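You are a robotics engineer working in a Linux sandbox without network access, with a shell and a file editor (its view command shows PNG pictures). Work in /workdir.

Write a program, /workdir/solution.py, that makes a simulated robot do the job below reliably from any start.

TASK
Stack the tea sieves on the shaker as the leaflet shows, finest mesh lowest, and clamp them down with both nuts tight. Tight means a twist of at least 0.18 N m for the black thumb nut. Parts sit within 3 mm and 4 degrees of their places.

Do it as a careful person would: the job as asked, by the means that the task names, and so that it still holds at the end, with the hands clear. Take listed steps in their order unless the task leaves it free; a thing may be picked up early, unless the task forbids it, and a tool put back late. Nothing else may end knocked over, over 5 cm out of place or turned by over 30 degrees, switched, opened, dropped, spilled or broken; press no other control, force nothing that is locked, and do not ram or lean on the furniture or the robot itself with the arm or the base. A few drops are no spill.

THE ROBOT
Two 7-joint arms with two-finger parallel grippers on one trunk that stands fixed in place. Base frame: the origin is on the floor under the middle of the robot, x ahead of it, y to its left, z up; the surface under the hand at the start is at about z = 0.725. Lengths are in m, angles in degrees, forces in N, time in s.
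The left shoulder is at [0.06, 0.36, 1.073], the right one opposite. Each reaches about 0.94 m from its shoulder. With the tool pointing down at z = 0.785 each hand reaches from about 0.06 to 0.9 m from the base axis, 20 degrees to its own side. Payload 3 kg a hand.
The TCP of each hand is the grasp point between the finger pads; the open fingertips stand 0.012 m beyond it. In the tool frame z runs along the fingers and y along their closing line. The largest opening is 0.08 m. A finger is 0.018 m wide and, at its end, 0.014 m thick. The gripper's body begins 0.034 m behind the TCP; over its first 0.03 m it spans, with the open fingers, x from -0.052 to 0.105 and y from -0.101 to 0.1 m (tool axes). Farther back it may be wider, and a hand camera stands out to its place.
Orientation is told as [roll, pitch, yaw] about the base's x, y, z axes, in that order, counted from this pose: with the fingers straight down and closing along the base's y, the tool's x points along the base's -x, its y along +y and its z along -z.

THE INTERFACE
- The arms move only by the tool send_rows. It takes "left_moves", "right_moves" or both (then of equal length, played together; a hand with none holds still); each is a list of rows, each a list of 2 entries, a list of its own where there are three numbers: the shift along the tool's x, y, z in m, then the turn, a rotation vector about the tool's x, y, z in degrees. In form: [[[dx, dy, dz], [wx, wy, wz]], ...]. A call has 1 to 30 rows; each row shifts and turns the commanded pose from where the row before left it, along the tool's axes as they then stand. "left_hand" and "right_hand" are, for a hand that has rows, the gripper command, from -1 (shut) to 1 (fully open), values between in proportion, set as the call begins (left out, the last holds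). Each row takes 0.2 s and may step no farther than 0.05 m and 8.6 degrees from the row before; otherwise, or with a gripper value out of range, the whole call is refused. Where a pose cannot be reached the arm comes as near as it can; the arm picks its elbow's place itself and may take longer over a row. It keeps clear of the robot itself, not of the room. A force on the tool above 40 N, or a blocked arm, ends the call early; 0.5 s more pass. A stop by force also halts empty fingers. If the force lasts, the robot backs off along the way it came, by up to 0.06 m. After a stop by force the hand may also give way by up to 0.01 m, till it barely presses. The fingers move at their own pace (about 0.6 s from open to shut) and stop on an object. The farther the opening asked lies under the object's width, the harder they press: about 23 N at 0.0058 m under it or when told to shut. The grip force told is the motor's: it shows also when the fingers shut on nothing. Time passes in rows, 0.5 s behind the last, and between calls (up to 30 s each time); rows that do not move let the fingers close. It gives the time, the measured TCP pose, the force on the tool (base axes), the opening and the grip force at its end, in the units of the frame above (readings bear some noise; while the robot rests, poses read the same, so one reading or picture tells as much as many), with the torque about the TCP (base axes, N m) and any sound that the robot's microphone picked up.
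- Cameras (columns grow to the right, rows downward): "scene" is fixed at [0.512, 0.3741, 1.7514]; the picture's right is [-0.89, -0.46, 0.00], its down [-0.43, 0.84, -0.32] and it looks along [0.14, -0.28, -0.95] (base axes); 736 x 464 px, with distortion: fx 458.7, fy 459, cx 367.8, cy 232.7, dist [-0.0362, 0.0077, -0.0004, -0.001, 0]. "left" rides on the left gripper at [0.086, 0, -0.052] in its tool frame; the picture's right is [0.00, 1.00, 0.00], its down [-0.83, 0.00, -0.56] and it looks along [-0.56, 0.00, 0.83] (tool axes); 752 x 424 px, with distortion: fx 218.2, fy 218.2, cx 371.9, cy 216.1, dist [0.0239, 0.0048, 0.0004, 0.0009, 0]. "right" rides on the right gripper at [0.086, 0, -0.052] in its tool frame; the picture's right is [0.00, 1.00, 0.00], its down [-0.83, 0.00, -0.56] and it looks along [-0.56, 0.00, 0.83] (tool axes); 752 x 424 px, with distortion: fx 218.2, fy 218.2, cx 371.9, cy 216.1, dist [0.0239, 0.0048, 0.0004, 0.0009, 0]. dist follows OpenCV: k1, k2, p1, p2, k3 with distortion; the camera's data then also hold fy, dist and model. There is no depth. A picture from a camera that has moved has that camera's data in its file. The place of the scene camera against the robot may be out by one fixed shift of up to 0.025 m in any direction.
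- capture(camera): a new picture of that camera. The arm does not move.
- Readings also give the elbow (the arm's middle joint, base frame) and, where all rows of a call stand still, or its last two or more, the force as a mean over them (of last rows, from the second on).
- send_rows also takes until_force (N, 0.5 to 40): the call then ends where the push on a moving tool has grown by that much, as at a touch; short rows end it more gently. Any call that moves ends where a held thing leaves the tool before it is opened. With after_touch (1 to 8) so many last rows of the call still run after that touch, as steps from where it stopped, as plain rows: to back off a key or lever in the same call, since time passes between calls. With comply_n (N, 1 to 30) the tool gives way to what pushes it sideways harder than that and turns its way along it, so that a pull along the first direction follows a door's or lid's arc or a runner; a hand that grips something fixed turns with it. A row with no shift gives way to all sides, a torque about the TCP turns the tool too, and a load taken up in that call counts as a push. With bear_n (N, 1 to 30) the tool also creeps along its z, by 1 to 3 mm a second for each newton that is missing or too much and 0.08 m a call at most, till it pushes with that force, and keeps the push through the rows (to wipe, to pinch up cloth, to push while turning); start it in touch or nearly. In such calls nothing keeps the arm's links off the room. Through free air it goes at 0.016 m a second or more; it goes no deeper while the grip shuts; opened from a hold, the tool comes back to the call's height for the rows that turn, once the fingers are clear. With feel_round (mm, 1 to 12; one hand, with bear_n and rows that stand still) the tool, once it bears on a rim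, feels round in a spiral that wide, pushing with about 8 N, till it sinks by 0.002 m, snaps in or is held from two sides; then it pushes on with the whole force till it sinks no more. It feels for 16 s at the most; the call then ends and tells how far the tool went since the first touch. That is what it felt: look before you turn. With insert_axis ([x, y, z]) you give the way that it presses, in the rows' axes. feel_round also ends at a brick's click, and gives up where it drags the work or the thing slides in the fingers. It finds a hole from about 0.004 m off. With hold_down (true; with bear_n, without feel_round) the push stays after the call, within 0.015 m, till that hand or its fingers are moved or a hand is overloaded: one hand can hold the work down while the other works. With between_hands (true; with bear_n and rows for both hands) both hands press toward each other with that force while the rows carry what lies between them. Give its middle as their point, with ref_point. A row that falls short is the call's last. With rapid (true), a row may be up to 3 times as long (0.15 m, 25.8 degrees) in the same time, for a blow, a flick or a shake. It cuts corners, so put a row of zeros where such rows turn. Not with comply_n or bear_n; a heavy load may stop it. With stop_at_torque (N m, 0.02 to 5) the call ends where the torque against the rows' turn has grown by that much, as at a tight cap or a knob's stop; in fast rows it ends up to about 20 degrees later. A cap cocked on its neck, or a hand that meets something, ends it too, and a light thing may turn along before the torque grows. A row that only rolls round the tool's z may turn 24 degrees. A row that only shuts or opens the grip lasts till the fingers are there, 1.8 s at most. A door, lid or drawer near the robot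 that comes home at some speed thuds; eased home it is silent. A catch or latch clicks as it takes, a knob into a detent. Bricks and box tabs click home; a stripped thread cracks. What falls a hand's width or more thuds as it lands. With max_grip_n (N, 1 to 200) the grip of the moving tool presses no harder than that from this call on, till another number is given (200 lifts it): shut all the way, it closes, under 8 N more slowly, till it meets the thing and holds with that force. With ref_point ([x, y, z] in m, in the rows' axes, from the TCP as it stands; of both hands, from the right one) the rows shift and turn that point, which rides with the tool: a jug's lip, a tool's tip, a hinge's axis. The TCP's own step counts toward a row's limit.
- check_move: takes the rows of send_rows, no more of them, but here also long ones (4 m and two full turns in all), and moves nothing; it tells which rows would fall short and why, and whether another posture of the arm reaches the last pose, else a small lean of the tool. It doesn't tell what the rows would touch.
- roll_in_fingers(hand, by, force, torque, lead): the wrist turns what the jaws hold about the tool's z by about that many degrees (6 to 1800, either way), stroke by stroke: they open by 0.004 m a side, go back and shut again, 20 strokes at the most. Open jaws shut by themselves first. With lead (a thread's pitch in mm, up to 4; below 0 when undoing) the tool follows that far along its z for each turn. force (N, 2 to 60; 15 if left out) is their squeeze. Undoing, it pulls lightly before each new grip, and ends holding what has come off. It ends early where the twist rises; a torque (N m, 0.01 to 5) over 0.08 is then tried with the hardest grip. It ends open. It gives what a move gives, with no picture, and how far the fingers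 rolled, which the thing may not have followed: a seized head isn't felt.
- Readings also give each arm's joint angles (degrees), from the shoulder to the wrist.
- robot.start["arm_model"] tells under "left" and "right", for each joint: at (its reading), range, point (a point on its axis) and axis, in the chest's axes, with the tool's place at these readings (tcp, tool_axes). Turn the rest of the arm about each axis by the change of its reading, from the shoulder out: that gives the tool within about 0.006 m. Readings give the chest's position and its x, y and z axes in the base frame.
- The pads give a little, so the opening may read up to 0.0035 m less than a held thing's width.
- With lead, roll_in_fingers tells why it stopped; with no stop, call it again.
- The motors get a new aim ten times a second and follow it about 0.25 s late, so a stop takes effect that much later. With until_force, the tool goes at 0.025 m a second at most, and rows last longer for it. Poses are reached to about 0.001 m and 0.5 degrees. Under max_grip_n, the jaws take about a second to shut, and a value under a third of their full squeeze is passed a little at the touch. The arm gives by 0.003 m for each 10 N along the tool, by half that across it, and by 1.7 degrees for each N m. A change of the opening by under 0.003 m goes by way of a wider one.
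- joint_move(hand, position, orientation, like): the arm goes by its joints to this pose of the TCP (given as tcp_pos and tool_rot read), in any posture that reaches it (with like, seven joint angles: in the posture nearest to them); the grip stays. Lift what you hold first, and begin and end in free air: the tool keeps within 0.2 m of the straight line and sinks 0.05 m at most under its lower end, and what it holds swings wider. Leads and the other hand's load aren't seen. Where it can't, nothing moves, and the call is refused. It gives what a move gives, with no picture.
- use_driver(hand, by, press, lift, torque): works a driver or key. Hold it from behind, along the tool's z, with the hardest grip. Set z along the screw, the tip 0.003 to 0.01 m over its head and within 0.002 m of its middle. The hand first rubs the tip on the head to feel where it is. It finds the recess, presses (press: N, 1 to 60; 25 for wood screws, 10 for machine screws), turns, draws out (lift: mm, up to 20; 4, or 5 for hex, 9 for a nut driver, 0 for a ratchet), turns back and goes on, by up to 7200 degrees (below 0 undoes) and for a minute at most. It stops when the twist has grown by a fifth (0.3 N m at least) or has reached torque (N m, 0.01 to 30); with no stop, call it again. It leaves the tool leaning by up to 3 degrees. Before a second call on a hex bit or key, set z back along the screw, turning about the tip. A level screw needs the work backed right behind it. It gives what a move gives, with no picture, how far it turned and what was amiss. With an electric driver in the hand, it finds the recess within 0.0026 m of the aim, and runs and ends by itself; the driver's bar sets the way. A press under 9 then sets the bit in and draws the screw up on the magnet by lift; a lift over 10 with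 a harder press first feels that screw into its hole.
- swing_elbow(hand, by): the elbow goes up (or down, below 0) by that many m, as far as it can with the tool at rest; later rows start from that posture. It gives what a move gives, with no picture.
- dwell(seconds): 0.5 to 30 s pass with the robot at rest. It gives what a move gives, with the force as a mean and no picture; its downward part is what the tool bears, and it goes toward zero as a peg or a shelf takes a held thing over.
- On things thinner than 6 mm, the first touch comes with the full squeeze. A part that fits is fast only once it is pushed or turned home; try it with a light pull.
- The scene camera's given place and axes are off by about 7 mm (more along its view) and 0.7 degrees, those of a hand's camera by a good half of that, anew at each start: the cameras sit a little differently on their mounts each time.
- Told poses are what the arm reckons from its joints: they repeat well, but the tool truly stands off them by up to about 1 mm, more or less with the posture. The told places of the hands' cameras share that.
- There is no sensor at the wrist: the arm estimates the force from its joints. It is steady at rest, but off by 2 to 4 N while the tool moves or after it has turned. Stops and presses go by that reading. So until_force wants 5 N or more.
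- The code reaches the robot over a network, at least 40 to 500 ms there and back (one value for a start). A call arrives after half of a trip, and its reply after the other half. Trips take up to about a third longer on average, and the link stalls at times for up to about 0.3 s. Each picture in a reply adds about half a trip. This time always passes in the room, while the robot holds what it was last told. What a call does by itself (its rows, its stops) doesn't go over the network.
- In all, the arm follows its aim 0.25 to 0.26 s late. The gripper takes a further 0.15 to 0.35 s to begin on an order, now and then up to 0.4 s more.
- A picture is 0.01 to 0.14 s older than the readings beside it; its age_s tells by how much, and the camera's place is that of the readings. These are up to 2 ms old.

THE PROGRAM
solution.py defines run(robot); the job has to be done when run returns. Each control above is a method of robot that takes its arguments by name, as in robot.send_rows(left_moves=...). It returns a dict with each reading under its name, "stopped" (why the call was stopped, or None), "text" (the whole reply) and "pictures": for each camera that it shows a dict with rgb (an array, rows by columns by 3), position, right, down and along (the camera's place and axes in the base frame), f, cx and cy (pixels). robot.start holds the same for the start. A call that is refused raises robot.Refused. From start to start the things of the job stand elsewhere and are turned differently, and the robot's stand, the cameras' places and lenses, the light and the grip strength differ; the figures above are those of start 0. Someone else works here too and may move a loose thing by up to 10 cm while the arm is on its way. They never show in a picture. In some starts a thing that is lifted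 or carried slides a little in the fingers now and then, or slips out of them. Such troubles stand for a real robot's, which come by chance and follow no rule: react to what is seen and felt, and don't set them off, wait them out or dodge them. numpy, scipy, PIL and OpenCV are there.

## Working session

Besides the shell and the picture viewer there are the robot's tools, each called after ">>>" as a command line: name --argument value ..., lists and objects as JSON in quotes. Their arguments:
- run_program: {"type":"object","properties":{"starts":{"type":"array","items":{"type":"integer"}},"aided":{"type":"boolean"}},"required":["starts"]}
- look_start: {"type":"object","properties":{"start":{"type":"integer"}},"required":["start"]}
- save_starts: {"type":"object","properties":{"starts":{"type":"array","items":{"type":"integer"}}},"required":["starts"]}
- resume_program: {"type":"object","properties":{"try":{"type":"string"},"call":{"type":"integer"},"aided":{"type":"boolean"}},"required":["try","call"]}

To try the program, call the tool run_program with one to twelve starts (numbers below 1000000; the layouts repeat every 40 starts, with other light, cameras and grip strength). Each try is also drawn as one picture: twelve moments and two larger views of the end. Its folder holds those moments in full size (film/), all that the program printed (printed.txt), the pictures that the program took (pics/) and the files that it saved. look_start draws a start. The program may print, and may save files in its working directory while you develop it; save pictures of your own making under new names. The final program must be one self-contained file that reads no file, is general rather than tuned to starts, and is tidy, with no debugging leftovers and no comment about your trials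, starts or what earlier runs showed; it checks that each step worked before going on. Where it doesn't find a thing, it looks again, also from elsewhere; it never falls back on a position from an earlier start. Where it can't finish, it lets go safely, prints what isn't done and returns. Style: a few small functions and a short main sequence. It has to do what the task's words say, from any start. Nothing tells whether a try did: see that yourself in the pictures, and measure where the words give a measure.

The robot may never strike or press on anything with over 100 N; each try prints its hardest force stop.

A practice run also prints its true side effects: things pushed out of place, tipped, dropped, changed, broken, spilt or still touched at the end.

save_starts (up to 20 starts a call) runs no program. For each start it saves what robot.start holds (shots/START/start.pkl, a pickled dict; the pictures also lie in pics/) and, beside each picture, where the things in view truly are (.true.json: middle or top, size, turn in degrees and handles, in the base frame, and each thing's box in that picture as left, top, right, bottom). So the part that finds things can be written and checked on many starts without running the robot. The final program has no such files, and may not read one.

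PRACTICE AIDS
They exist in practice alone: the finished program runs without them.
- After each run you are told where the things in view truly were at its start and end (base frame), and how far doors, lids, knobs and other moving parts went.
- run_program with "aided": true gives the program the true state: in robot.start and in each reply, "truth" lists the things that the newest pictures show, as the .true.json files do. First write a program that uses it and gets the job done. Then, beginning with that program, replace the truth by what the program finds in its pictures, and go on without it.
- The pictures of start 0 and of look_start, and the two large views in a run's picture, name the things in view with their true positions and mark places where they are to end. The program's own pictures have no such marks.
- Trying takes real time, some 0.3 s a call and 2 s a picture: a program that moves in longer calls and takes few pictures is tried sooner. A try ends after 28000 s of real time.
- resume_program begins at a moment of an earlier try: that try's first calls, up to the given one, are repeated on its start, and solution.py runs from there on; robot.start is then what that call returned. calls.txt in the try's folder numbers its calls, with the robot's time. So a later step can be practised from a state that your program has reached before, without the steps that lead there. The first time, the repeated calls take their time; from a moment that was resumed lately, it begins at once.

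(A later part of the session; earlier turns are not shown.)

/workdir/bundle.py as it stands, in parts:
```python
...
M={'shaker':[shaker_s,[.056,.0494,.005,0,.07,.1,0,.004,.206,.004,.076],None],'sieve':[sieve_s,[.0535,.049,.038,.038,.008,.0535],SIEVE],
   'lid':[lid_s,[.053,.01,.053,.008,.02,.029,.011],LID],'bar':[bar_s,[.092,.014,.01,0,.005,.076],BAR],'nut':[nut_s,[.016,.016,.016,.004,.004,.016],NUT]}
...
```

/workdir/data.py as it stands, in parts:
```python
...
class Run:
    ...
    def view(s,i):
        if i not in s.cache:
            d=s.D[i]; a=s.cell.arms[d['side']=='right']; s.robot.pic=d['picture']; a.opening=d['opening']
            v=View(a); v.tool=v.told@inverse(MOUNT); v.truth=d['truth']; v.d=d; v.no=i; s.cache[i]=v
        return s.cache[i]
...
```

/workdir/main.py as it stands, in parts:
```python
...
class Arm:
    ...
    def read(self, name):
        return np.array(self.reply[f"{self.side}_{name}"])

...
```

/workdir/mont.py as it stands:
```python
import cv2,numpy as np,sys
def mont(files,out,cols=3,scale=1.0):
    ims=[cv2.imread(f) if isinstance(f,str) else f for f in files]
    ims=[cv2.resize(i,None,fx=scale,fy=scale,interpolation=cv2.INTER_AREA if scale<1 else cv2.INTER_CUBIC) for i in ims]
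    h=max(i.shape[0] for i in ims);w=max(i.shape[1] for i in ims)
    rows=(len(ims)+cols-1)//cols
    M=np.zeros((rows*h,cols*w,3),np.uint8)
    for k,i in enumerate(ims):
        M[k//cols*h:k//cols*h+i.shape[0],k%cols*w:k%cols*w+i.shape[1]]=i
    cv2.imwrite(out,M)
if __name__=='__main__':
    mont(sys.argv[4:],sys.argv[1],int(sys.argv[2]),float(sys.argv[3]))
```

```bash
cd /workdir; cat src/g_act.py; cat dev.py data.py
```

```text
# ---------------------------------------------------------------- getting about and looking

def travel(cell, arm, goal, without=None, opening=None):
    """Takes the arm and its load to the goal on a clear way; empty fingers get the opening asked."""
    opening = arm.opening if opening is None else opening
    balls = finger_balls(min(opening, arm.opening))
    if arm.load:
        balls = np.vstack([balls, load_balls(arm.load.kind, arm.in_hand)])
    stops = route(cell, arm, cell.solids(without), arm.pose, goal, balls, arm.roll)
    for stop in stops or ():
        arm.raise_elbow()
        narrower = opening if opening < arm.opening - 0.003 else None
        if arm.play(arm.line(arm.pose, stop, roll=arm.roll), narrower) or not (arm.is_at(stop) or not arm.slide(stop)):
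            break
    if not arm.is_at(goal):
        cell.balked.append(goal)
        raise Trouble(arm.reply["stopped"] or "the hand did not get there")
    if opening > arm.opening + 0.003:
        arm.grip(opening)


def park(cell, arm):
    if not arm.is_at(parked(arm)):
        travel(cell, arm, parked(arm))


def reach(cell, arm, goal, without=None, opening=None):
    park(cell, cell.other(arm))
    travel(cell, arm, goal, without, opening)


def views_of(cell, arm, target, stands):
    """Pictures of the target from those stands (distance, turn of the hand) that the arm can get to."""
    views = []
    for far, yaw in stands:
        tool = viewpoint(cell, arm, target, far, yaw * arm.sign)
        if tool is not None:
            with suppress(Trouble):
                reach(cell, arm, tool)
                views.append(View(arm))
    return views


def overview(arm, ahead, aside):
    """A picture from high above the table."""
    arm.slide(moved(arm.pose, UP * max(1.13 - arm.pose[2, 3], 0)), 0.035)
    arm.slide(pose((ahead, aside * arm.sign, 1.13)) @ DOWN, 0.035)
    return View(arm)


def survey(cell):
    """Finds the shaker, sets both cameras right by it, and finds the leaflet and the parts."""
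    views = []
    for ahead, aside in ((0.48, 0.18), (0.62, 0.18), (0.34, 0.25), (0.55, 0.4)):
        views += [overview(arm, ahead, aside) for arm in cell.arms]
        cell.shaker = find_shaker(views)
        if cell.shaker is not None:
            break
    else:
        raise Trouble("the shaker is not in sight")
    cell.leaflet = find_leaflet(cell, views)
    for part in cell.parts:
        part.pose = find_part(cell, part, views)
    for arm in cell.arms:
        views += views_of(cell, arm, cell.shaker[:3, 3], ((0.34, 45), (0.24, -45), (0.34, -135), (0.24, 135)))
    calibrate(cell, views)
    cell.leaflet = find_leaflet(cell, views)
    for part in cell.parts:
        part.pose = find_part(cell, part, views)


def search(cell, part):
    """Looks for a part that is not where it was: first round its last place, then over the whole table."""
    places = [] if part.pose is None else [part.pose[:2, 3]]
    places += [cell.shaker[:2, 3] + offset for offset in ((-0.15, 0.25), (-0.15, -0.25), (0.05, 0.3), (0.05, -0.25), (-0.15, 0))]
    part.pose = None
    for x, y in places:
        arm = cell.arms[int(y < 0)]
        views = views_of(cell, arm, np.array([x, y, BOARD_Z]), ((0.34, 0), (0.34, -90)))
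        part.pose = find_part(cell, part, views)
        if part.pose is not None:
            return
    raise Trouble("it is not in sight")


# ---------------------------------------------------------------- carrying

def differs(a, b, shift, turn):
    return np.linalg.norm(a[:3, 3] - b[:3, 3]) > shift or np.linalg.norm(turn_of(inverse(a) @ b)) > turn


def aligned(kind, goal, at):
    """The goal, turned about its axis as far as the part's shape allows to match the part's pose."""
    offset = inverse(goal) @ at
    yaw = np.degrees(np.arctan2(offset[1, 0] - offset[0, 1], offset[0, 0] + offset[1, 1]))
    return goal @ spun(yaw if kind.is_round else 180 * round(yaw / 180))


def pick(cell, part, plan):
    """Goes to the part, looks whether it is still there, grips it and lifts it."""
    arm, kind, expected = plan.arm, part.kind, part.pose
    reach(cell, arm, backed_off(plan.pick, APPROACH), opening=kind.opening)
    seen = spot(cell, part, View(arm))
    if seen is None or differs(seen, expected, 0.008, 8):
        raise Trouble("it is not where it was")
    part.pose, tool = seen, seen @ inverse(expected) @ plan.pick
    arm.slide(backed_off(tool, 0.025))
    arm.slide(tool, 0.005, until_force=10)
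    if np.linalg.norm(arm.pose[:3, 3] - tool[:3, 3]) > 0.003:
        cell.balked.append(plan.pick)
        raise Trouble("the fingers met something on the way down")
    arm.grip(0)
    if not kind.width[0] < arm.opening < kind.width[1]:
        raise Trouble("the fingers did not close on it")
    arm.load, arm.in_hand = part, inverse(arm.pose) @ part.pose
    arm.slide(backed_off(arm.pose, APPROACH), 0.012)
    check_load(cell, arm)


def check_load(cell, arm):
    """Makes sure that the part is in the hand, and measures how it sits there; returns the picture."""
    part, view = arm.load, View(arm)
    seen = spot_held(cell, part, view)
    if seen is None:
        raise Trouble("it is not in the hand as it should be")
    part.pose, arm.in_hand = seen, inverse(view.tool) @ seen
    return view


def tool_for(arm, goal, near):
    """The tool's pose that brings the load to the goal, turned about as the pose near is."""
    return aligned(arm.load.kind, goal, near @ arm.in_hand) @ inverse(arm.in_hand)


def lower(arm, place, lead_in):
    """Lowers the load until it bears, feeling for the way in if it stops short; returns whether it is down."""
    def is_down():
        return arm.pose[2, 3] - place[2, 3] < 0.003

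    arm.settle(moved(place, UP * (lead_in + 0.004)))
    arm.slide(moved(place, -0.004 * UP), 0.004, until_force=6)
    if not is_down():
        arm.press()
    if not is_down():
        arm.press(feel_round=4)
    return is_down()


def release(arm):
    part, arm.load = arm.load, None
    part.pose = arm.pose @ arm.in_hand
    arm.grip(part.kind.opening)
    arm.slide(backed_off(arm.pose, APPROACH))


def put(cell, arm, goal, place):
    """Carries the load to the goal, lines it up by sight, sets it down and looks where it came to rest."""
    part, kind, on_shaker = arm.load, arm.load.kind, inverse(cell.shaker) @ goal
    for _ in range(3):
        reach(cell, arm, moved(tool_for(arm, cell.shaker @ on_shaker, place), UP * (kind.lead_in + HOVER)), part)
        track_shaker(cell, check_load(cell, arm))
        if lower(arm, tool_for(arm, cell.shaker @ on_shaker, place), kind.lead_in):
            break
        arm.slide(moved(arm.pose, UP * HOVER))
    else:
        raise Trouble("it does not go down into its place")
    release(arm)
    view = View(arm)
    track_shaker(cell, view)
    seen = spot(cell, part, view)
    if seen is None:
        raise Trouble("it is not where it was set down")
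    part.pose = seen


def set_aside(cell, arm):
    """Lays the load on a free spot, or failing that on what is under it."""
    part = arm.load
    for goal in free_spots(cell, part)[:60]:
        tools = goal @ spun(np.arange(0, 360, 10 if part.kind.is_round else 180)) @ inverse(arm.in_hand)
        costs = pose_costs(cell, arm, cell.solids(part), tools, part.kind.opening, APPROACH)
        if costs.min() < 3:
            with suppress(Trouble):
                reach(cell, arm, moved(tools[costs.argmin()], UP * APPROACH), part)
            break
    if arm.load:
        arm.slide(moved(arm.pose, UP * (TABLE_Z - 0.005 - (arm.pose @ arm.in_hand)[2, 3])), 0.005, until_force=6)
        release(arm)


def let_go(cell, arm):
    """Frees the hand and draws it back."""
    with suppress(Trouble):
        if arm.load:
            set_aside(cell, arm)
        elif not arm.is_at(parked(arm)):
            if arm.read("gripper_force") > 5:
                arm.grip(arm.opening + 0.012)
            arm.slide(backed_off(arm.pose, 0.025))


def lay_ready(cell, part):
    """Moves a part to a flat, free spot if it lies askew or will be out of reach beside the full stack."""
    if tilt_of(part.pose) > 4 or not plans_to_seat(cell, part, part.pose):
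        plan = relay_plan(cell, part)
        if plan:
            pick(cell, part, plan)
            put(cell, plan.arm, plan.goal, plan.place)


def is_seated(cell, part):
    return not differs(aligned(part.kind, cell.shaker @ part.seat, part.pose), part.pose, 0.004, 10 if part.kind is NUT else 3)


def seat(cell, part):
    """Brings a part to its seat, by way of a free spot if one hand cannot do it at one go."""
    for _ in range(3):
        if is_seated(cell, part):
            part.pose, part.seated = cell.shaker @ part.seat, True
            return
        plan = first_routed(cell, part, plans_to_seat(cell, part, part.pose)) or relay_plan(cell, part)
        if plan is None:
            raise Trouble("no hand can take it to its place")
        pick(cell, part, plan)
        put(cell, plan.arm, plan.goal, plan.place)
    raise Trouble("it does not sit right")


# ---------------------------------------------------------------- the nuts

NEAR_BAR, LEAST_TIGHT, MOST_TURN = 1900, 2400, 4300


def arc(axis, hold, first, last, step, sunk, fall=PITCH / 360):
    """Tool poses for turning clockwise about the axis from one angle to another, going down with the thread."""
    angles = np.linspace(first, last, int(abs(last - first) / step) + 2)
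    return moved(axis @ spun(-angles) @ hold, np.outer(np.minimum(sunk + (angles - first) * fall, 0.0078), -UP))


def slips(arm, axis, hold, first, sunk):
    """Turns on in short steps. Once the nut is tight, its corners pass under the pads and work the jaws open and shut."""
    poses, openings = arc(axis, hold, first, first + 70, 8, sunk), [arm.opening]
    for start, goal in zip(poses, poses[1:]):
        if arm.play(np.array([goal]), start=start):
            raise Trouble(arm.reply["stopped"])
        openings.append(arm.opening)
    changes = np.diff(openings)
    return min(changes[changes > 0].sum(), -changes[changes < 0].sum()) > 0.0006


def turn_nut(cell, nut, until_tight):
    """Turns a nut down, stroke by stroke: to just above the bar, or until it is tight."""
    arm, hold, sweep = stroke_plan(cell, nut)
    axis, step = cell.shaker @ nut.seat, 16 if tilt_of(hold) > 179.5 else 8
    reach(cell, arm, backed_off(axis @ hold, APPROACH), opening=NUT.opening)
    track_shaker(cell, View(arm))
    axis, first, tight = cell.shaker @ nut.seat, 0, False
    while not tight if until_tight else nut.turned < NEAR_BAR:
        if nut.turned > MOST_TURN:
            raise Trouble("it does not get tight")
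        sunk, feeling = nut.turned * PITCH / 360, until_tight and nut.turned + sweep > LEAST_TIGHT
        last = sweep - 70 * feeling if until_tight else min(sweep, NEAR_BAR - nut.turned)
        back = arc(axis, hold, first, 0, 1.4 * step if step > 8 else step, sunk, 0)
        if (arm.play(back) if first else arm.slide(back[-1], 0.005, until_force=10)):
            raise Trouble("the fingers met something beside the nut")
        arm.settle(back[-1])
        arm.grip(0)
        if not NUT.width[0] < arm.opening < NUT.width[1]:
            raise Trouble("the fingers did not close on it")
        if arm.play(arc(axis, hold, 0, last, step, sunk)[1:], start=back[-1]):
            raise Trouble(arm.reply["stopped"])
        tight = feeling and slips(arm, axis, hold, last, sunk + last * PITCH / 360)
        first = last + 70 * feeling
        nut.turned += first
        arm.grip(NUT.opening)
    arm.slide(backed_off(arm.pose, APPROACH))
    nut.tight = tight


def run_down(cell, nut):
    turn_nut(cell, nut, until_tight=False)


def tighten(cell, nut):
    turn_nut(cell, nut, until_tight=True)


# ---------------------------------------------------------------- the job

def persist(cell, step, part):
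    """Does a step; after a trouble the hands are freed, the part is looked for anew, and the step is tried again."""
    for attempt in range(6):
        try:
            if not part.seated and (attempt or part.pose is None):
                search(cell, part)
            return step(cell, part)
        except Trouble as trouble:
            print(f"{part.name}: {trouble}")
            for arm in cell.arms:
                let_go(cell, arm)
    raise Trouble(f"gave up on the {part.name}")


def run(robot):
    cell = Cell(robot, [Arm(robot, "left"), Arm(robot, "right")])
    *stack, bar, left_nut, right_nut = cell.parts
    try:
        survey(cell)
        for part in (right_nut, left_nut, bar):
            persist(cell, lay_ready, part)
        for part in (*stack, bar):
            persist(cell, seat, part)
        for nut in (left_nut, right_nut):
            persist(cell, seat, nut)
            persist(cell, run_down, nut)
        for nut in (right_nut, left_nut, right_nut):
            persist(cell, tighten, nut)
        print("Done: the sieves are stacked and both nuts are tight.")
    except Trouble as trouble:
        undone = [part.name for part in cell.parts if not part.seated or part.kind is NUT and not part.tight]
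        print(f"Not done ({trouble}):", ", ".join(undone))
    for arm in cell.arms:
        with suppress(Trouble):
            park(cell, arm)
"""logging and truth stand-ins"""
import sys,time,pickle,functools,os
import main
from main import *
np.set_printoptions(precision=4,suppress=True,linewidth=200)
class Tap:
    def __init__(s,robot):
        s.r=robot; s.start=robot.start; s.Refused=robot.Refused; s.n=0; s.t=0; s.last=None; s.t0=time.time(); s.pics=0
    def __getattr__(s,k):
        f=getattr(s.r,k)
        def g(**kw):
            rep=f(**kw); s.n+=1; s.t=rep.get('t',s.t); s.last=rep
            if rep.get('stopped') and 'as much as was asked' not in rep['stopped']: log('  STOP',k,rep['stopped'][:110])
            for l in rep['text'].split('\n'):
                if k not in('capture','swing_elbow') and l and not l.startswith(('left_','right_','chest','t:','left j','right j','stop')): log('  TXT',l[:200])
            return rep
        return g
TAP=None; CELL=None; STACK=[]
def log(*a): print('[%d t%.0f r%.0f]'%(TAP.n,TAP.t,time.time()-TAP.t0),*a,flush=True)
def rpy(P): return np.round(turn_of(P),1)
def wrap(name,show=None):
    f=getattr(main,name)
    @functools.wraps(f)
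    def g(*a,**k):
        STACK.append(name); t=time.process_time()
        try:
            r=f(*a,**k)
            if show: log(name,show(r,*a,**k),'cpu %.1f'%(time.process_time()-t))
            return r
        finally: STACK.pop()
    setattr(main,name,g)
def desc(pl): return pl and '%s c%.1f t%.0f/%.0f goal %s'%(pl.arm.side[0],pl.cost,180-tilt_of(pl.pick),180-tilt_of(pl.place),pl.goal[:3,3].round(3))
def ps(P): return None if P is None else '%s tilt %.1f'%(P[:3,3],tilt_of(P))
def install(robot):
    global TAP
    TAP=Tap(robot)
    C=main.Cell
    def mk(*a,**k):
        global CELL
        CELL=C(*a,**k); return CELL
    main.Cell=mk
    init=View.__init__
    def vinit(s,arm,*a):
        init(s,arm,*a); s.truth=TAP.last.get('truth'); s.no=TAP.pics; TAP.pics+=1
        d=dict(side=arm.side,tool=s.tool,opening=s.opening,picture=s.picture,truth=s.truth,where=list(STACK),load=arm.load and arm.load.name,in_hand=arm.in_hand,
               parts={p.name:(p.pose,p.seated) for p in CELL.parts},shaker=CELL.shaker,leaflet=CELL.leaflet,fix=arm.camera_fix,call=TAP.n,now=NOW[0])
        pickle.dump(d,open('v%03d.pkl'%s.no,'wb'))
    View.__init__=vinit
    for n in ('survey','search','put','views_of','overview','check_load','turn_nut','let_go'): wrap(n)
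    wrap('pick',lambda r,c,p,pl:'%s %s opening %.4f'%(p.name,desc(pl),pl.arm.opening))
    wrap('lower',lambda r,arm,place,l:'%s off %s F %s'%(r,(arm.pose-place)[:3,3]*1e3,arm.read('ft_force')))
    wrap('relay_plan',lambda r,c,p:'%s %s'%(p.name,desc(r)))
    wrap('stroke_plan',lambda r,c,p:'%s %s lean %.0f sweep %d'%(p.name,r[0].side,180-tilt_of(r[1]),r[2]))
    wrap('slips',lambda r,arm,*a:'%s %s'%(r,OPEN[-10:]))
    re_=Arm.raise_elbow
    def re2(s):
        e0=s.read('elbow')-s.posture(s.pose).elbow; n=TAP.n; re_(s)
        if TAP.n>n: log('  elbow',s.side,e0.round(3),'->',(s.read('elbow')-s.posture(s.pose).elbow).round(3),s.pose[:3,3].round(2))
    Arm.raise_elbow=re2
    take=Arm.take
    def tk(s,rep):
        r=take(s,rep); OPEN.append(round(s.opening*1e4)); return r
    Arm.take=tk
    pers=main.persist
    def p2(cell,step,part):
        NOW[0]=part.name; log('==',step.__name__,part.name); pickle.dump(state(cell),open('state_%d.pkl'%TAP.n,'wb')); return pers(cell,step,part)
    main.persist=p2
    return TAP
OPEN=[]; NOW=[None]
def state(c): return dict(shaker=c.shaker,leaflet=c.leaflet,parts=[(p.pose,p.seated,p.turned) for p in c.parts],fix=[a.camera_fix for a in c.arms])
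NAMES={'pan':'sieve pan','lid':'sieve lid','left nut':'black thumb nut','right nut':'black thumb nut'}
def things(views,name): return [t for v in views for t in v.truth if t['name']==NAMES.get(name,name)]
def true_pose(kind,t,sh):
    h=t['size'][2]; tilt=t['tilt'] if t['tilt']<90 else 180-t['tilt']
    P=pose(t['centre'])
    if tilt>=1:
        q=np.array(t['centre'][:2])-sh-BOARD_CENTRE; o=np.abs(q)-BOARD_HALF; d=np.zeros(3)
        if kind is BAR: d[0]=np.sign(q[0])
        else: k=np.argmax(o); d[k]=np.sign(q[k])
        P=P@pose(turn=np.cross(UP,d)*tilt)
    return P@spun(t['yaw'])@pose((0,0,-h/2))
def use_truth():
    def find_shaker(views):
        for t in things(views,'shaker base'): return pose((*t['centre'][:2],BASE_Z))@spun((t['yaw']+180)%180-90)
    def find_leaflet(c,views):
        for t in things(views,'sieve leaflet'): return pose(t['centre'],(0,0,t['yaw']+90))@spun(35,(0,1,0))
        return pose((c.shaker[0,3]+.25,c.shaker[1,3],.858))@spun(35,(0,1,0))
    def find_part(c,p,views):
        for t in sorted(things(views,p.name),key=lambda t:-t['centre'][1]):
            P=true_pose(p.kind,t,c.shaker[:2,3])
            if p.kind is NUT and any(o is not p and o.kind is NUT and o.pose is not None and np.linalg.norm((o.pose-P)[:3,3])<.02 for o in c.parts): continue
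            log('find',p.name,t['centre'],t['tilt']); return P
    def near(c,p,view,guess):
        T=sorted(things([view],p.name),key=lambda t:np.linalg.norm(t['centre']-guess[:3,3]))
        if not T: log('not listed',p.name); return guess
        t=T[0]; P=guess.copy(); h=t['size'][2]
        if not p.kind.is_round:
            yaw=np.degrees(np.arctan2(P[1,0],P[0,0])); P[:3,:3]=spun((t['yaw']-yaw+90)%180-90)[:3,:3]@P[:3,:3]
        P[:3,3]=t['centre']-P[:3,2]*h/2
        log('near',p.name,'shift',((P-guess)[:3,3]*1e3).round(1),'tilt true',t['tilt'],'guess %.1f'%tilt_of(guess),t['centre'])
        return P if np.linalg.norm((P-guess)[:3,3])<.02 else None
    def track(c,view):
        P=find_shaker([view])
        if P is not None: c.shaker=P
    main.find_shaker=find_shaker; main.find_leaflet=find_leaflet; main.find_part=find_part; main.calibrate=lambda c,v:None; main.track_shaker=track
    main.spot=lambda c,p,v:near(c,p,v,p.pose); main.spot_held=lambda c,p,v:near(c,p,v,v.tool@v.arm.in_hand)
import pickle,glob,cv2,numpy as np,main,time
from main import *
from mont import mont
np.set_printoptions(precision=2,suppress=True,linewidth=200)
import dev
class FakeRobot:
    def __init__(s): s.start=pickle.load(open('/workdir/shots/0/start.pkl','rb'))
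    def capture(s,camera): return {'pictures':{camera:s.pic}}
class Run:
    def __init__(s,name):
        s.dir=glob.glob(f'/workdir/runs/{name}*')[0]; s.robot=FakeRobot(); s.cell=Cell(s.robot,[Arm(s.robot,'left'),Arm(s.robot,'right')])
        s.D=[pickle.load(open(f,'rb')) for f in sorted(glob.glob(s.dir+'/v*.pkl'))]; s.cache={}; s.name=name
        for a in s.cell.arms: a.rest=lambda:None
    def view(s,i):
        if i not in s.cache:
            d=s.D[i]; a=s.cell.arms[d['side']=='right']; s.robot.pic=d['picture']; a.opening=d['opening']
            v=View(a); v.tool=v.told@inverse(MOUNT); v.truth=d['truth']; v.d=d; v.no=i; s.cache[i]=v
        return s.cache[i]
    def state(s,i):
        d=s.D[i]; c=s.cell; c.shaker=d['shaker']; c.leaflet=d['leaflet']; c.room=room_round(s.true_shaker())
        for p in c.parts: p.pose,p.seated=d['parts'][p.name]
        a=c.arms[d['side']=='right']; a.load=s.part(d['load']); a.in_hand=d['in_hand']
    def part(s,name): return next((p for p in s.cell.parts if p.name==name),None)
    def survey(s): return [s.view(i) for i,d in enumerate(s.D) if d['where'][0]=='survey']
    def truth(s,name,views=None): return dev.things(views or s.survey(),name)
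    def true_shaker(s,views=None):
        t=s.truth('shaker base',views)[0]; return pose((*t['centre'][:2],BASE_Z))@spun((t['yaw']+180)%180-90)
def overlay(v,items,solids=(),k=3,pad=20,size=None,text=''):
    """items: (pose, shape)"""
    Q=[]
    for at,shape in items:
        eye=apply(inverse(at),v.camera[None,:3,3])[0]; P=apply(at,outline(shape,eye,np.linalg.norm(eye)/50)[0]); Q.append(v.pixels(P[v.shows(P,solids)],v.camera))
    al=np.vstack(Q); box=np.r_[al.min(0)-pad,al.max(0)+pad] if len(al) else np.array([0,0,752,424])
    x0,y0,x1,y1=np.clip(np.round(box),0,[750,422,752,424]).astype(int)
    if size: k=min(size[0]/(x1-x0),size[1]/(y1-y0))
    im=(255*(v.rgb[y0:y1,x0:x1,::-1]/255)**.7).astype(np.uint8); im=cv2.resize(im,None,fx=k,fy=k,interpolation=cv2.INTER_CUBIC)
    for j,q in enumerate(Q):
        for x,y in q: cv2.circle(im,(int(round((x-x0+.5)*k-.5)),int(round((y-y0+.5)*k-.5))),1,[(255,0,255),(0,255,255),(255,255,0),(0,0,255)][j%4],-1)
    cv2.putText(im,text,(3,14),0,.5,(0,0,0),3); cv2.putText(im,text,(3,14),0,.5,(255,255,255),1)
    return im
RUNS=['019_start1','020_start0','020_start5','020_start26','020_start29']
```

```bash
cd /workdir; cat t3.py; echo ------; cat t4.py; echo ------; cat bundle.py; echo -----; cat show.py build.sh mont.py; free -m; du -sh runs; df -h /workdir
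```

```text
from data import *
import sys
for name in RUNS:
    R=Run(name); c=R.cell; S=R.true_shaker(); V=R.survey(); t=time.time()
    c.shaker=find_shaker(c,V[:2]); c.room=room_round(c.shaker); print(name,'coarse',(c.shaker-S)[:3,3]*1e3,turn_of(c.shaker),[fit_shaker(c,c.shaker,[v],(.008,.008,4))[1] for v in V[:2]],'%.1fs'%(time.time()-t))
    def leaf():
        L=find_leaflet(c,W); T=R.truth('sieve leaflet')[0]; print('  leaflet',(L[:3,3]-T['centre'])*1e3,np.degrees(np.arctan2(L[1,0],L[0,0]))-T['yaw']-90); return L
    W=V[:2]; leaf()
    for a in c.arms: sup=calibrate(c,a,[v for v in V if v.arm is a]); print('  cal',a.camera_fix[:3,3]*1e3,turn_of(a.camera_fix),(c.shaker-S)[:3,3]*1e3,turn_of(c.shaker)[2],sup)
    W=V; c.leaflet=leaf(); c.room=room_round(c.shaker)
    pickle.dump([a.camera_fix for a in c.arms],open(R.dir+'/fix.pkl','wb')); ims=[]
    for part,level,turns,n in ((c.parts[0],.038,[0],8),(c.parts[5],.01,[0],4),(c.parts[6],.01,np.arange(0,180,5),4),(c.parts[7],.012,[0],6)):
        t=time.time(); C=candidates(V,part.kind.shape,.731,level,c.shaker[:2,3]-(.34,.6),(.66,1.28),turns,n); print(' ',part.name,'%.1fs'%(time.time()-t))
        TT=[t for p in c.parts if p.kind is part.kind for t in R.truth(p.name)]
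        for g in C:
            W=best_views(c,V,g[:3,3]+UP*level)
            if not W: print('    no view'); continue
            tl=15 if part.kind is NUT else 7
            P,sup=fit_part(c,part,g,W,(.005,.005,.004,tl,tl,3)); ctr=P[:3,3]+P[:3,2]*TT[0]['size'][2]/2
            T=min(TT,key=lambda t:np.linalg.norm(t['centre']-ctr)); e=(ctr-T['centre'])*1e3
            ok=np.linalg.norm(e)<20
            print('    %.2f'%sup,len(W),*((T['name'],e.round(1),'tilt %.1f/%d'%(tilt_of(P),T['tilt'])) if ok else ('--',ctr)),np.median(wall_colours(P,W),0) if part.kind is SIEVE else '')
            if ok: ims.append(overlay(W[0],[(P,part.kind.shape)],solids_of(part.kind,P),size=(380,300),pad=8))
    mont(ims,f'v/{name}.png',5)
------
from data import *
import sys
rng=np.random.default_rng(0)
kinds=sys.argv[1].split(','); ims=[]; E={}
for name in sys.argv[2:] or RUNS:
    R=Run(name); c=R.cell
    for a,f in zip(c.arms,pickle.load(open(R.dir+'/fix.pkl','rb'))): a.camera_fix=f
    for i,d in enumerate(R.D):
        w='/'.join(d['where'])
        if w not in('pick','pick/check_load','put/check_load','put') or not any(k in d['now'] for k in kinds): continue
        R.state(i); v=R.view(i); part=R.part(d['now']); T=R.truth(part.name,[v])
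        if not T: continue
        g0=v.tool@d['in_hand'] if d['load'] else part.pose; h=T[0]['size'][2]/2
        T=min(T,key=lambda t:np.linalg.norm(t['centre']-g0[:3,3])); tl=6 if part.kind in(NUT,BAR) else 3
        g=nudged(g0,np.r_[rng.normal(size=3)*(.0015,.0015,.001),rng.normal(size=2)*tl/2,rng.normal()*1],h)
        P,sup=fit_part(c,part,g,[v],(.004,.004,.003,tl,tl,3)); e=(P[:3,3]+h*P[:3,2]-T['centre'])*1e3; et=e@v.tool[:3,:3]
        yaw=(np.degrees(np.arctan2(P[1,0],P[0,0]))-T['yaw']+90)%180-90
        txt='%s %d %s %.2f'%(name[4:],i,w,sup)
        print('%-36s'%txt,'%-12s'%part.name,'tool err',et.round(1),'tilt %.1f/%d'%(tilt_of(P),T['tilt']),'yaw %.1f'%yaw if part.kind is BAR else '')
        E.setdefault(w,[]).append(np.r_[et,sup,tilt_of(P)-T['tilt']])
        ims.append(overlay(v,[(P,part.kind.shape)],solids_of(part.kind,P)+c.solids(part)[2:],size=(380,280),pad=10,text=txt))
for w,e in E.items(): print('%-16s'%w,np.median(e,0).round(2),np.std(e,0).round(2),np.min(e,0)[3].round(2))
mont(ims[:25],'v/a.png',5)
------
from data import *
import sys
def shaker_s(p):
    ro,ri,h,z0,bx,by,bz,rr,rz,rt,ry=p
    return Shape([(0,0,h,ro,FAR),(0,0,z0,ro,NEAR),(0,0,h,ri,NEAR),(0,0,z0,ri,FAR)]+[(0,y,rz,rt,ALL) for y in (ry,-ry)],[(0,y,.01,.2,rr) for y in (ry,-ry)],rectangle(bx,by,bz))
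def sieve_s(p):
    ro,ri,zt,zi,zb,rb=p
    return Shape([(0,0,zt,ro,ALL),(0,0,zi,ri,ALL),(0,0,zb,rb,NEAR)],[(0,0,.009,.037,rb)])
def lid_s(p):
    r,z,rn,zn,rk,zk,zf=p
    return Shape([(0,0,z,r,FAR),(0,0,zn,rn,NEAR),(0,0,zk,rk,ALL),(0,0,zf,rk,NEAR)],[(0,0,.013,.028,rk)])
def bar_s(p):
    l,w,zt,zb,r,x0=p
    return Shape([(x,0,zt,r,ALL) for x in (x0,-x0)],(),rectangle(l,w,zt)+rectangle(l,w,zb)+[(a,a[:2]+(zt,)) for a,_ in rectangle(l,w,zb)])
def nut_s(p):
    r,zt,rb,zb,rh,zh=p
    return Shape([(0,0,zt,r,ALL),(0,0,zb,rb,NEAR),(0,0,zh,rh,ALL)],[(0,0,.005,.015,rb)])
M={'shaker':[shaker_s,[.056,.0494,.005,0,.07,.1,0,.004,.206,.004,.076],None],'sieve':[sieve_s,[.0535,.049,.038,.038,.008,.0535],SIEVE],
   'lid':[lid_s,[.053,.01,.053,.008,.02,.029,.011],LID],'bar':[bar_s,[.092,.014,.01,0,.005,.076],BAR],'nut':[nut_s,[.016,.016,.016,.004,.004,.016],NUT]}
off={};n=0
for k in M: off[k]=n; M[k][1]=np.array(M[k][1],float); n+=len(M[k][1])
NS=n; obs=[]; arms=[]
for name in sys.argv[1:] or RUNS:
    R=Run(name); c=R.cell
    for a,f in zip(c.arms,pickle.load(open(R.dir+'/fix.pkl','rb'))): a.camera_fix=f; a.off=n; n+=6; arms.append((R,a))
    for i,d in enumerate(R.D):
        w='/'.join(d['where']); v=R.view(i)
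        if w.startswith('survey'):
            obs.append(dict(k='shaker',v=v,P0=R.true_shaker(),sol=[],sp=np.array([.0006,.0006,.0006,.1,.1,.1]),h=0))
        if w not in('pick','pick/check_load','put/check_load','put'): continue
        R.state(i); part=R.part(d['now']); T=R.truth(part.name,[v])
        if not T: continue
        g0=v.tool@d['in_hand'] if d['load'] else part.pose; h=T[0]['size'][2]/2
        T=min(T,key=lambda t:np.linalg.norm(t['centre']-g0[:3,3]))
        if np.linalg.norm(T['centre']-g0[:3,3])>.03: continue
        g=moved(g0,T['centre']-g0[:3,3]-h*g0[:3,2]); flat=T['tilt']==0
        if flat: g=pose(T['centre']-h*UP)@spun(np.degrees(np.arctan2(g[1,0],g[0,0])))
        k=[k for k in M if M[k][2] is part.kind][0]; tl=.3 if flat else 2
        obs.append(dict(k=k,v=v,P0=g,sol=c.solids(part)[2:],sp=np.array([.0007,.0007,.0007,tl,tl,.5]),h=h))
for o in obs: o['off']=n; n+=6; o['x']=np.zeros(6)
print(len(obs),n)
for it,blur in enumerate([2,2,1.6,1.3,1,1,.8,.8,.7,.7]):
    H=np.zeros((n,n)); b=np.zeros(n); sups={}
    for o in obs:
        v=o['v']; f,p,kind=M[o['k']]; at=nudged(o['P0'],o['x'],o['h']); cam=inverse(at)@v.camera; eye=cam[:3,3]; sp=np.linalg.norm(eye)/50
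        P,W=outline(f(p),eye,sp); keep=v.shows(apply(at,P),o['sol']+(solids_of(kind,at) if kind else shaker_solids(at)))
        q=v.pixels(P[keep],cam); N=unit(v.pixels(P[keep]+1e-4*W[keep],cam)-q)[:,::-1]*(1,-1); J=[]; idx=[]
        for j in range(len(p)):
            P2=outline(f(p+1e-7*np.eye(len(p))[j]),eye,sp)[0]
            J.append(((v.pixels(P2[keep],cam)-q)*N).sum(1)/1e-7 if len(P2)==len(P) else 0*q[:,0]); idx.append(off[o['k']]+j)
        for j in range(6):
            e=np.eye(6)[j]*(1e-6 if j<3 else 1e-3)
            J.append(((v.pixels(P[keep],cam@pose(e[:3],e[3:]))-q)*N).sum(1)/e[j]); idx.append(v.arm.off+j)
            J.append(((v.pixels(P[keep],inverse(nudged(o['P0'],o['x']+e,o['h']))@v.camera)-q)*N).sum(1)/e[j]); idx.append(o['off']+j)
        J=np.array(J).T; S=OFFSETS[np.abs(OFFSETS)<8]; pr=v.edges_across(q,N,S); w=pr*np.exp(-.5*(S/blur)**2); F=w.sum(1); r=w@S/(F+1e-9)
        A=J.T*np.minimum(F,1)*min(1,60/len(J))/.25; H[np.ix_(idx,idx)]+=A@J; b[idx]+=A@r
        s=slice(o['off'],o['off']+6); H[s,s]+=np.diag(o['sp']**-2); b[s]-=o['x']/o['sp']**2
        sups.setdefault(o['k'],[]).append((pr*np.exp(-.5*S**2)).max(1).mean())
    H[:NS,:NS]+=np.eye(NS)/.002**2
    for R,a in arms: H[a.off:a.off+6,a.off:a.off+6]+=np.diag(np.array([.01]*3+[1]*3)**-2.)
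    x=np.linalg.solve(H,b)
    for k in M: M[k][1]+=x[off[k]:off[k]+len(M[k][1])]
    for R,a in arms: a.camera_fix=a.camera_fix@pose(x[a.off:a.off+3],x[a.off+3:a.off+6])
    for o in obs: o['x']+=x[o['off']:o['off']+6]
    print({k:np.mean(s).round(3) for k,s in sups.items()})
for k in M: print(k,(M[k][1]*1e3).round(2), 'mean pose off',(np.mean([o['x'][:3] for o in obs if o['k']==k],0)*1e3).round(2),(np.std([o['x'][:3] for o in obs if o['k']==k],0)*1e3).round(2))
for R,a in arms:
    f0=pickle.load(open(R.dir+'/fix.pkl','rb'))[a.side=='right']; D=inverse(f0)@a.camera_fix
    print(R.name,a.side,(a.camera_fix[:3,3]*1e3).round(2),turn_of(a.camera_fix).round(2),'change',(D[:3,3]*1e3).round(2),turn_of(D).round(2))
    pickle.dump([a.camera_fix for a in R.cell.arms],open(R.dir+'/fix_best.pkl','wb'))
ims=[]
for k in M:
    O=[o for o in obs if o['k']==k]
    for o in O[1::max(1,len(O)//5)][:5]:
        at=nudged(o['P0'],o['x'],o['h']); kind=M[k][2]
        ims.append(overlay(o['v'],[(at,M[k][0](M[k][1]))],o['sol']+(solids_of(kind,at) if kind else shaker_solids(at)),size=(390,330),pad=8))
mont(ims,'v/a.png',5)
-----
import pickle,sys,cv2,glob
from mont import mont
run=sys.argv[1]; ims=[]
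for n in sys.argv[4:]:
    d=pickle.load(open(glob.glob(f'runs/{run}*/v{int(n):03d}.pkl')[0],'rb')); im=d['picture']['rgb'][:,:,::-1].copy()
    cv2.putText(im,f"{n} {d['side']} {d['now']} {'/'.join(d['where'])}",(5,415),0,.6,(0,255,255),2); ims.append(im)
mont(ims,'v/a.png',int(sys.argv[2]),float(sys.argv[3]))
#!/bin/bash
cd /workdir && cat src/[a-z]_*.py > main.py && python3 -c "import main"
import cv2,numpy as np,sys
def mont(files,out,cols=3,scale=1.0):
    ims=[cv2.imread(f) if isinstance(f,str) else f for f in files]
    ims=[cv2.resize(i,None,fx=scale,fy=scale,interpolation=cv2.INTER_AREA if scale<1 else cv2.INTER_CUBIC) for i in ims]
    h=max(i.shape[0] for i in ims);w=max(i.shape[1] for i in ims)
    rows=(len(ims)+cols-1)//cols
    M=np.zeros((rows*h,cols*w,3),np.uint8)
    for k,i in enumerate(ims):
        M[k//cols*h:k//cols*h+i.shape[0],k%cols*w:k%cols*w+i.shape[1]]=i
    cv2.imwrite(out,M)
if __name__=='__main__':
    mont(sys.argv[4:],sys.argv[1],int(sys.argv[2]),float(sys.argv[3]))
               total        used        free      shared  buff/cache   available
Mem:            3984         258        3812          13          75        3726
Swap:              0           0           0
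621M	runs
Filesystem      Size  Used Avail Use% Mounted on
/dev/vda        252G  2.2G   79G   3% /
```

```bash
cd /workdir; python3 - <<'E'
import re
s=open('bundle.py').read()
s=s.replace("v=R.view(i)\n        if w.startswith","v=R.view(i); v.rgb=np.asarray(v.picture['rgb']); v.image=None; v.h16=[x.astype(np.float16) for x in v.slopes] if w in('pick','pick/check_load','put/check_load','put') or w.startswith('survey') else None; v.slopes=None\n        if w.startswith")
s=s.replace("v=o['v']; f,p,kind=M[o['k']];","v=o['v']; v.slopes=[x.astype(np.float32) for x in v.h16]; f,p,kind=M[o['k']];")
s=s.replace("        sups.setdefault","        v.slopes=None\n        sups.setdefault")
open('bundle.py','w').write(s)
E
./build.sh; time python3 bundle.py
```

```text
215 1386
{'shaker': np.float64(0.583), 'nut': np.float64(0.276), 'bar': np.float64(0.216), 'sieve': np.float64(0.335), 'lid': np.float64(0.299)}
{'shaker': np.float64(0.7), 'nut': np.float64(0.428), 'bar': np.float64(0.455), 'sieve': np.float64(0.438), 'lid': np.float64(0.541)}
{'shaker': np.float64(0.816), 'nut': np.float64(0.523), 'bar': np.float64(0.565), 'sieve': np.float64(0.465), 'lid': np.float64(0.635)}
{'shaker': np.float64(0.861), 'nut': np.float64(0.453), 'bar': np.float64(0.631), 'sieve': np.float64(0.563), 'lid': np.float64(0.606)}
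{'shaker': np.float64(0.883), 'nut': np.float64(0.525), 'bar': np.float64(0.663), 'sieve': np.float64(0.609), 'lid': np.float64(0.62)}
{'shaker': np.float64(0.89), 'nut': np.float64(0.549), 'bar': np.float64(0.674), 'sieve': np.float64(0.626), 'lid': np.float64(0.634)}
{'shaker': np.float64(0.891), 'nut': np.float64(0.561), 'bar': np.float64(0.676), 'sieve': np.float64(0.638), 'lid': np.float64(0.65)}
{'shaker': np.float64(0.891), 'nut': np.float64(0.567), 'bar': np.float64(0.678), 'sieve': np.float64(0.645), 'lid': np.float64(0.65)}
{'shaker': np.float64(0.892), 'nut': np.float64(0.57), 'bar': np.float64(0.679), 'sieve': np.float64(0.649), 'lid': np.float64(0.66)}
{'shaker': np.float64(0.892), 'nut': np.float64(0.571), 'bar': np.float64(0.679), 'sieve': np.float64(0.651), 'lid': np.float64(0.664)}
shaker [ 55.61  49.57   4.49  -0.16  70.01  99.38  -4.61   3.22 205.1    3.13  75.96] mean pose off [-0.39  0.17  0.  ] [0.66 0.71 0.47]
sieve [53.1  49.35 36.7  36.92  6.6  53.06] mean pose off [-0.02  0.09  0.  ] [0.46 0.52 0.41]
lid [52.74  9.57 52.5   8.13 19.73 27.21  9.75] mean pose off [-0.12  0.01 -0.  ] [0.34 0.38 0.36]
bar [91.55 13.86  8.71 -0.78  4.82 76.01] mean pose off [-0.42  0.06 -0.01] [0.35 0.37 0.49]
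nut [15.51 14.87 15.82  4.43  4.01 14.72] mean pose off [-0.1   0.43  0.03] [0.74 0.63 0.77]
019_start1 left [ 0.63 -0.67 10.22] [ 0.07  0.04 -0.45] change [ 0.92 -0.34  3.92] [ 0.16 -0.2   0.06]
019_start1 right [-0.28 -2.1  -8.89] [-0.2  -0.03 -0.16] change [-0.76 -1.46  2.65] [ 0.01  0.05 -0.33]
020_start0 left [ 1.47  1.15 -2.21] [ 0.11 -0.09  0.19] change [ 0.59 -1.1   4.05] [-0.07 -0.17  0.02]
020_start0 right [4.79 1.93 1.51] [-0.38 -0.28  0.15] change [ 0.01 -1.04  3.57] [-0.01  0.12 -0.16]
020_start5 left [-1.88  1.29  3.28] [0.01 0.01 0.4 ] change [ 1.14 -0.81  2.97] [ 0.12 -0.16  0.06]
020_start5 right [-3.53 -0.49 -7.66] [-0.03  0.24  0.38] change [-0.65  0.51  2.91] [0.29 0.09 0.02]
020_start26 left [3.38 2.7  2.35] [ 0.17  0.11 -0.08] change [0.84 0.05 1.73] [ 0.18 -0.08 -0.12]
020_start26 right [ 0.83 -0.18  0.86] [-0.19  0.07 -0.29] change [-1.33  0.11  4.45] [0.29 0.19 0.12]
020_start29 left [ 0.09 -0.38  3.34] [-0.46  0.06 -0.19] change [ 1.3  -1.63  3.28] [-0.18 -0.18 -0.05]
020_start29 right [-3.72 -0.29 -9.24] [-0.16  0.31  0.2 ] change [-0.79 -1.72  3.6 ] [-0.12  0.08 -0.07]
real	0m28.176s
user	0m26.788s
sys	0m1.361s
```

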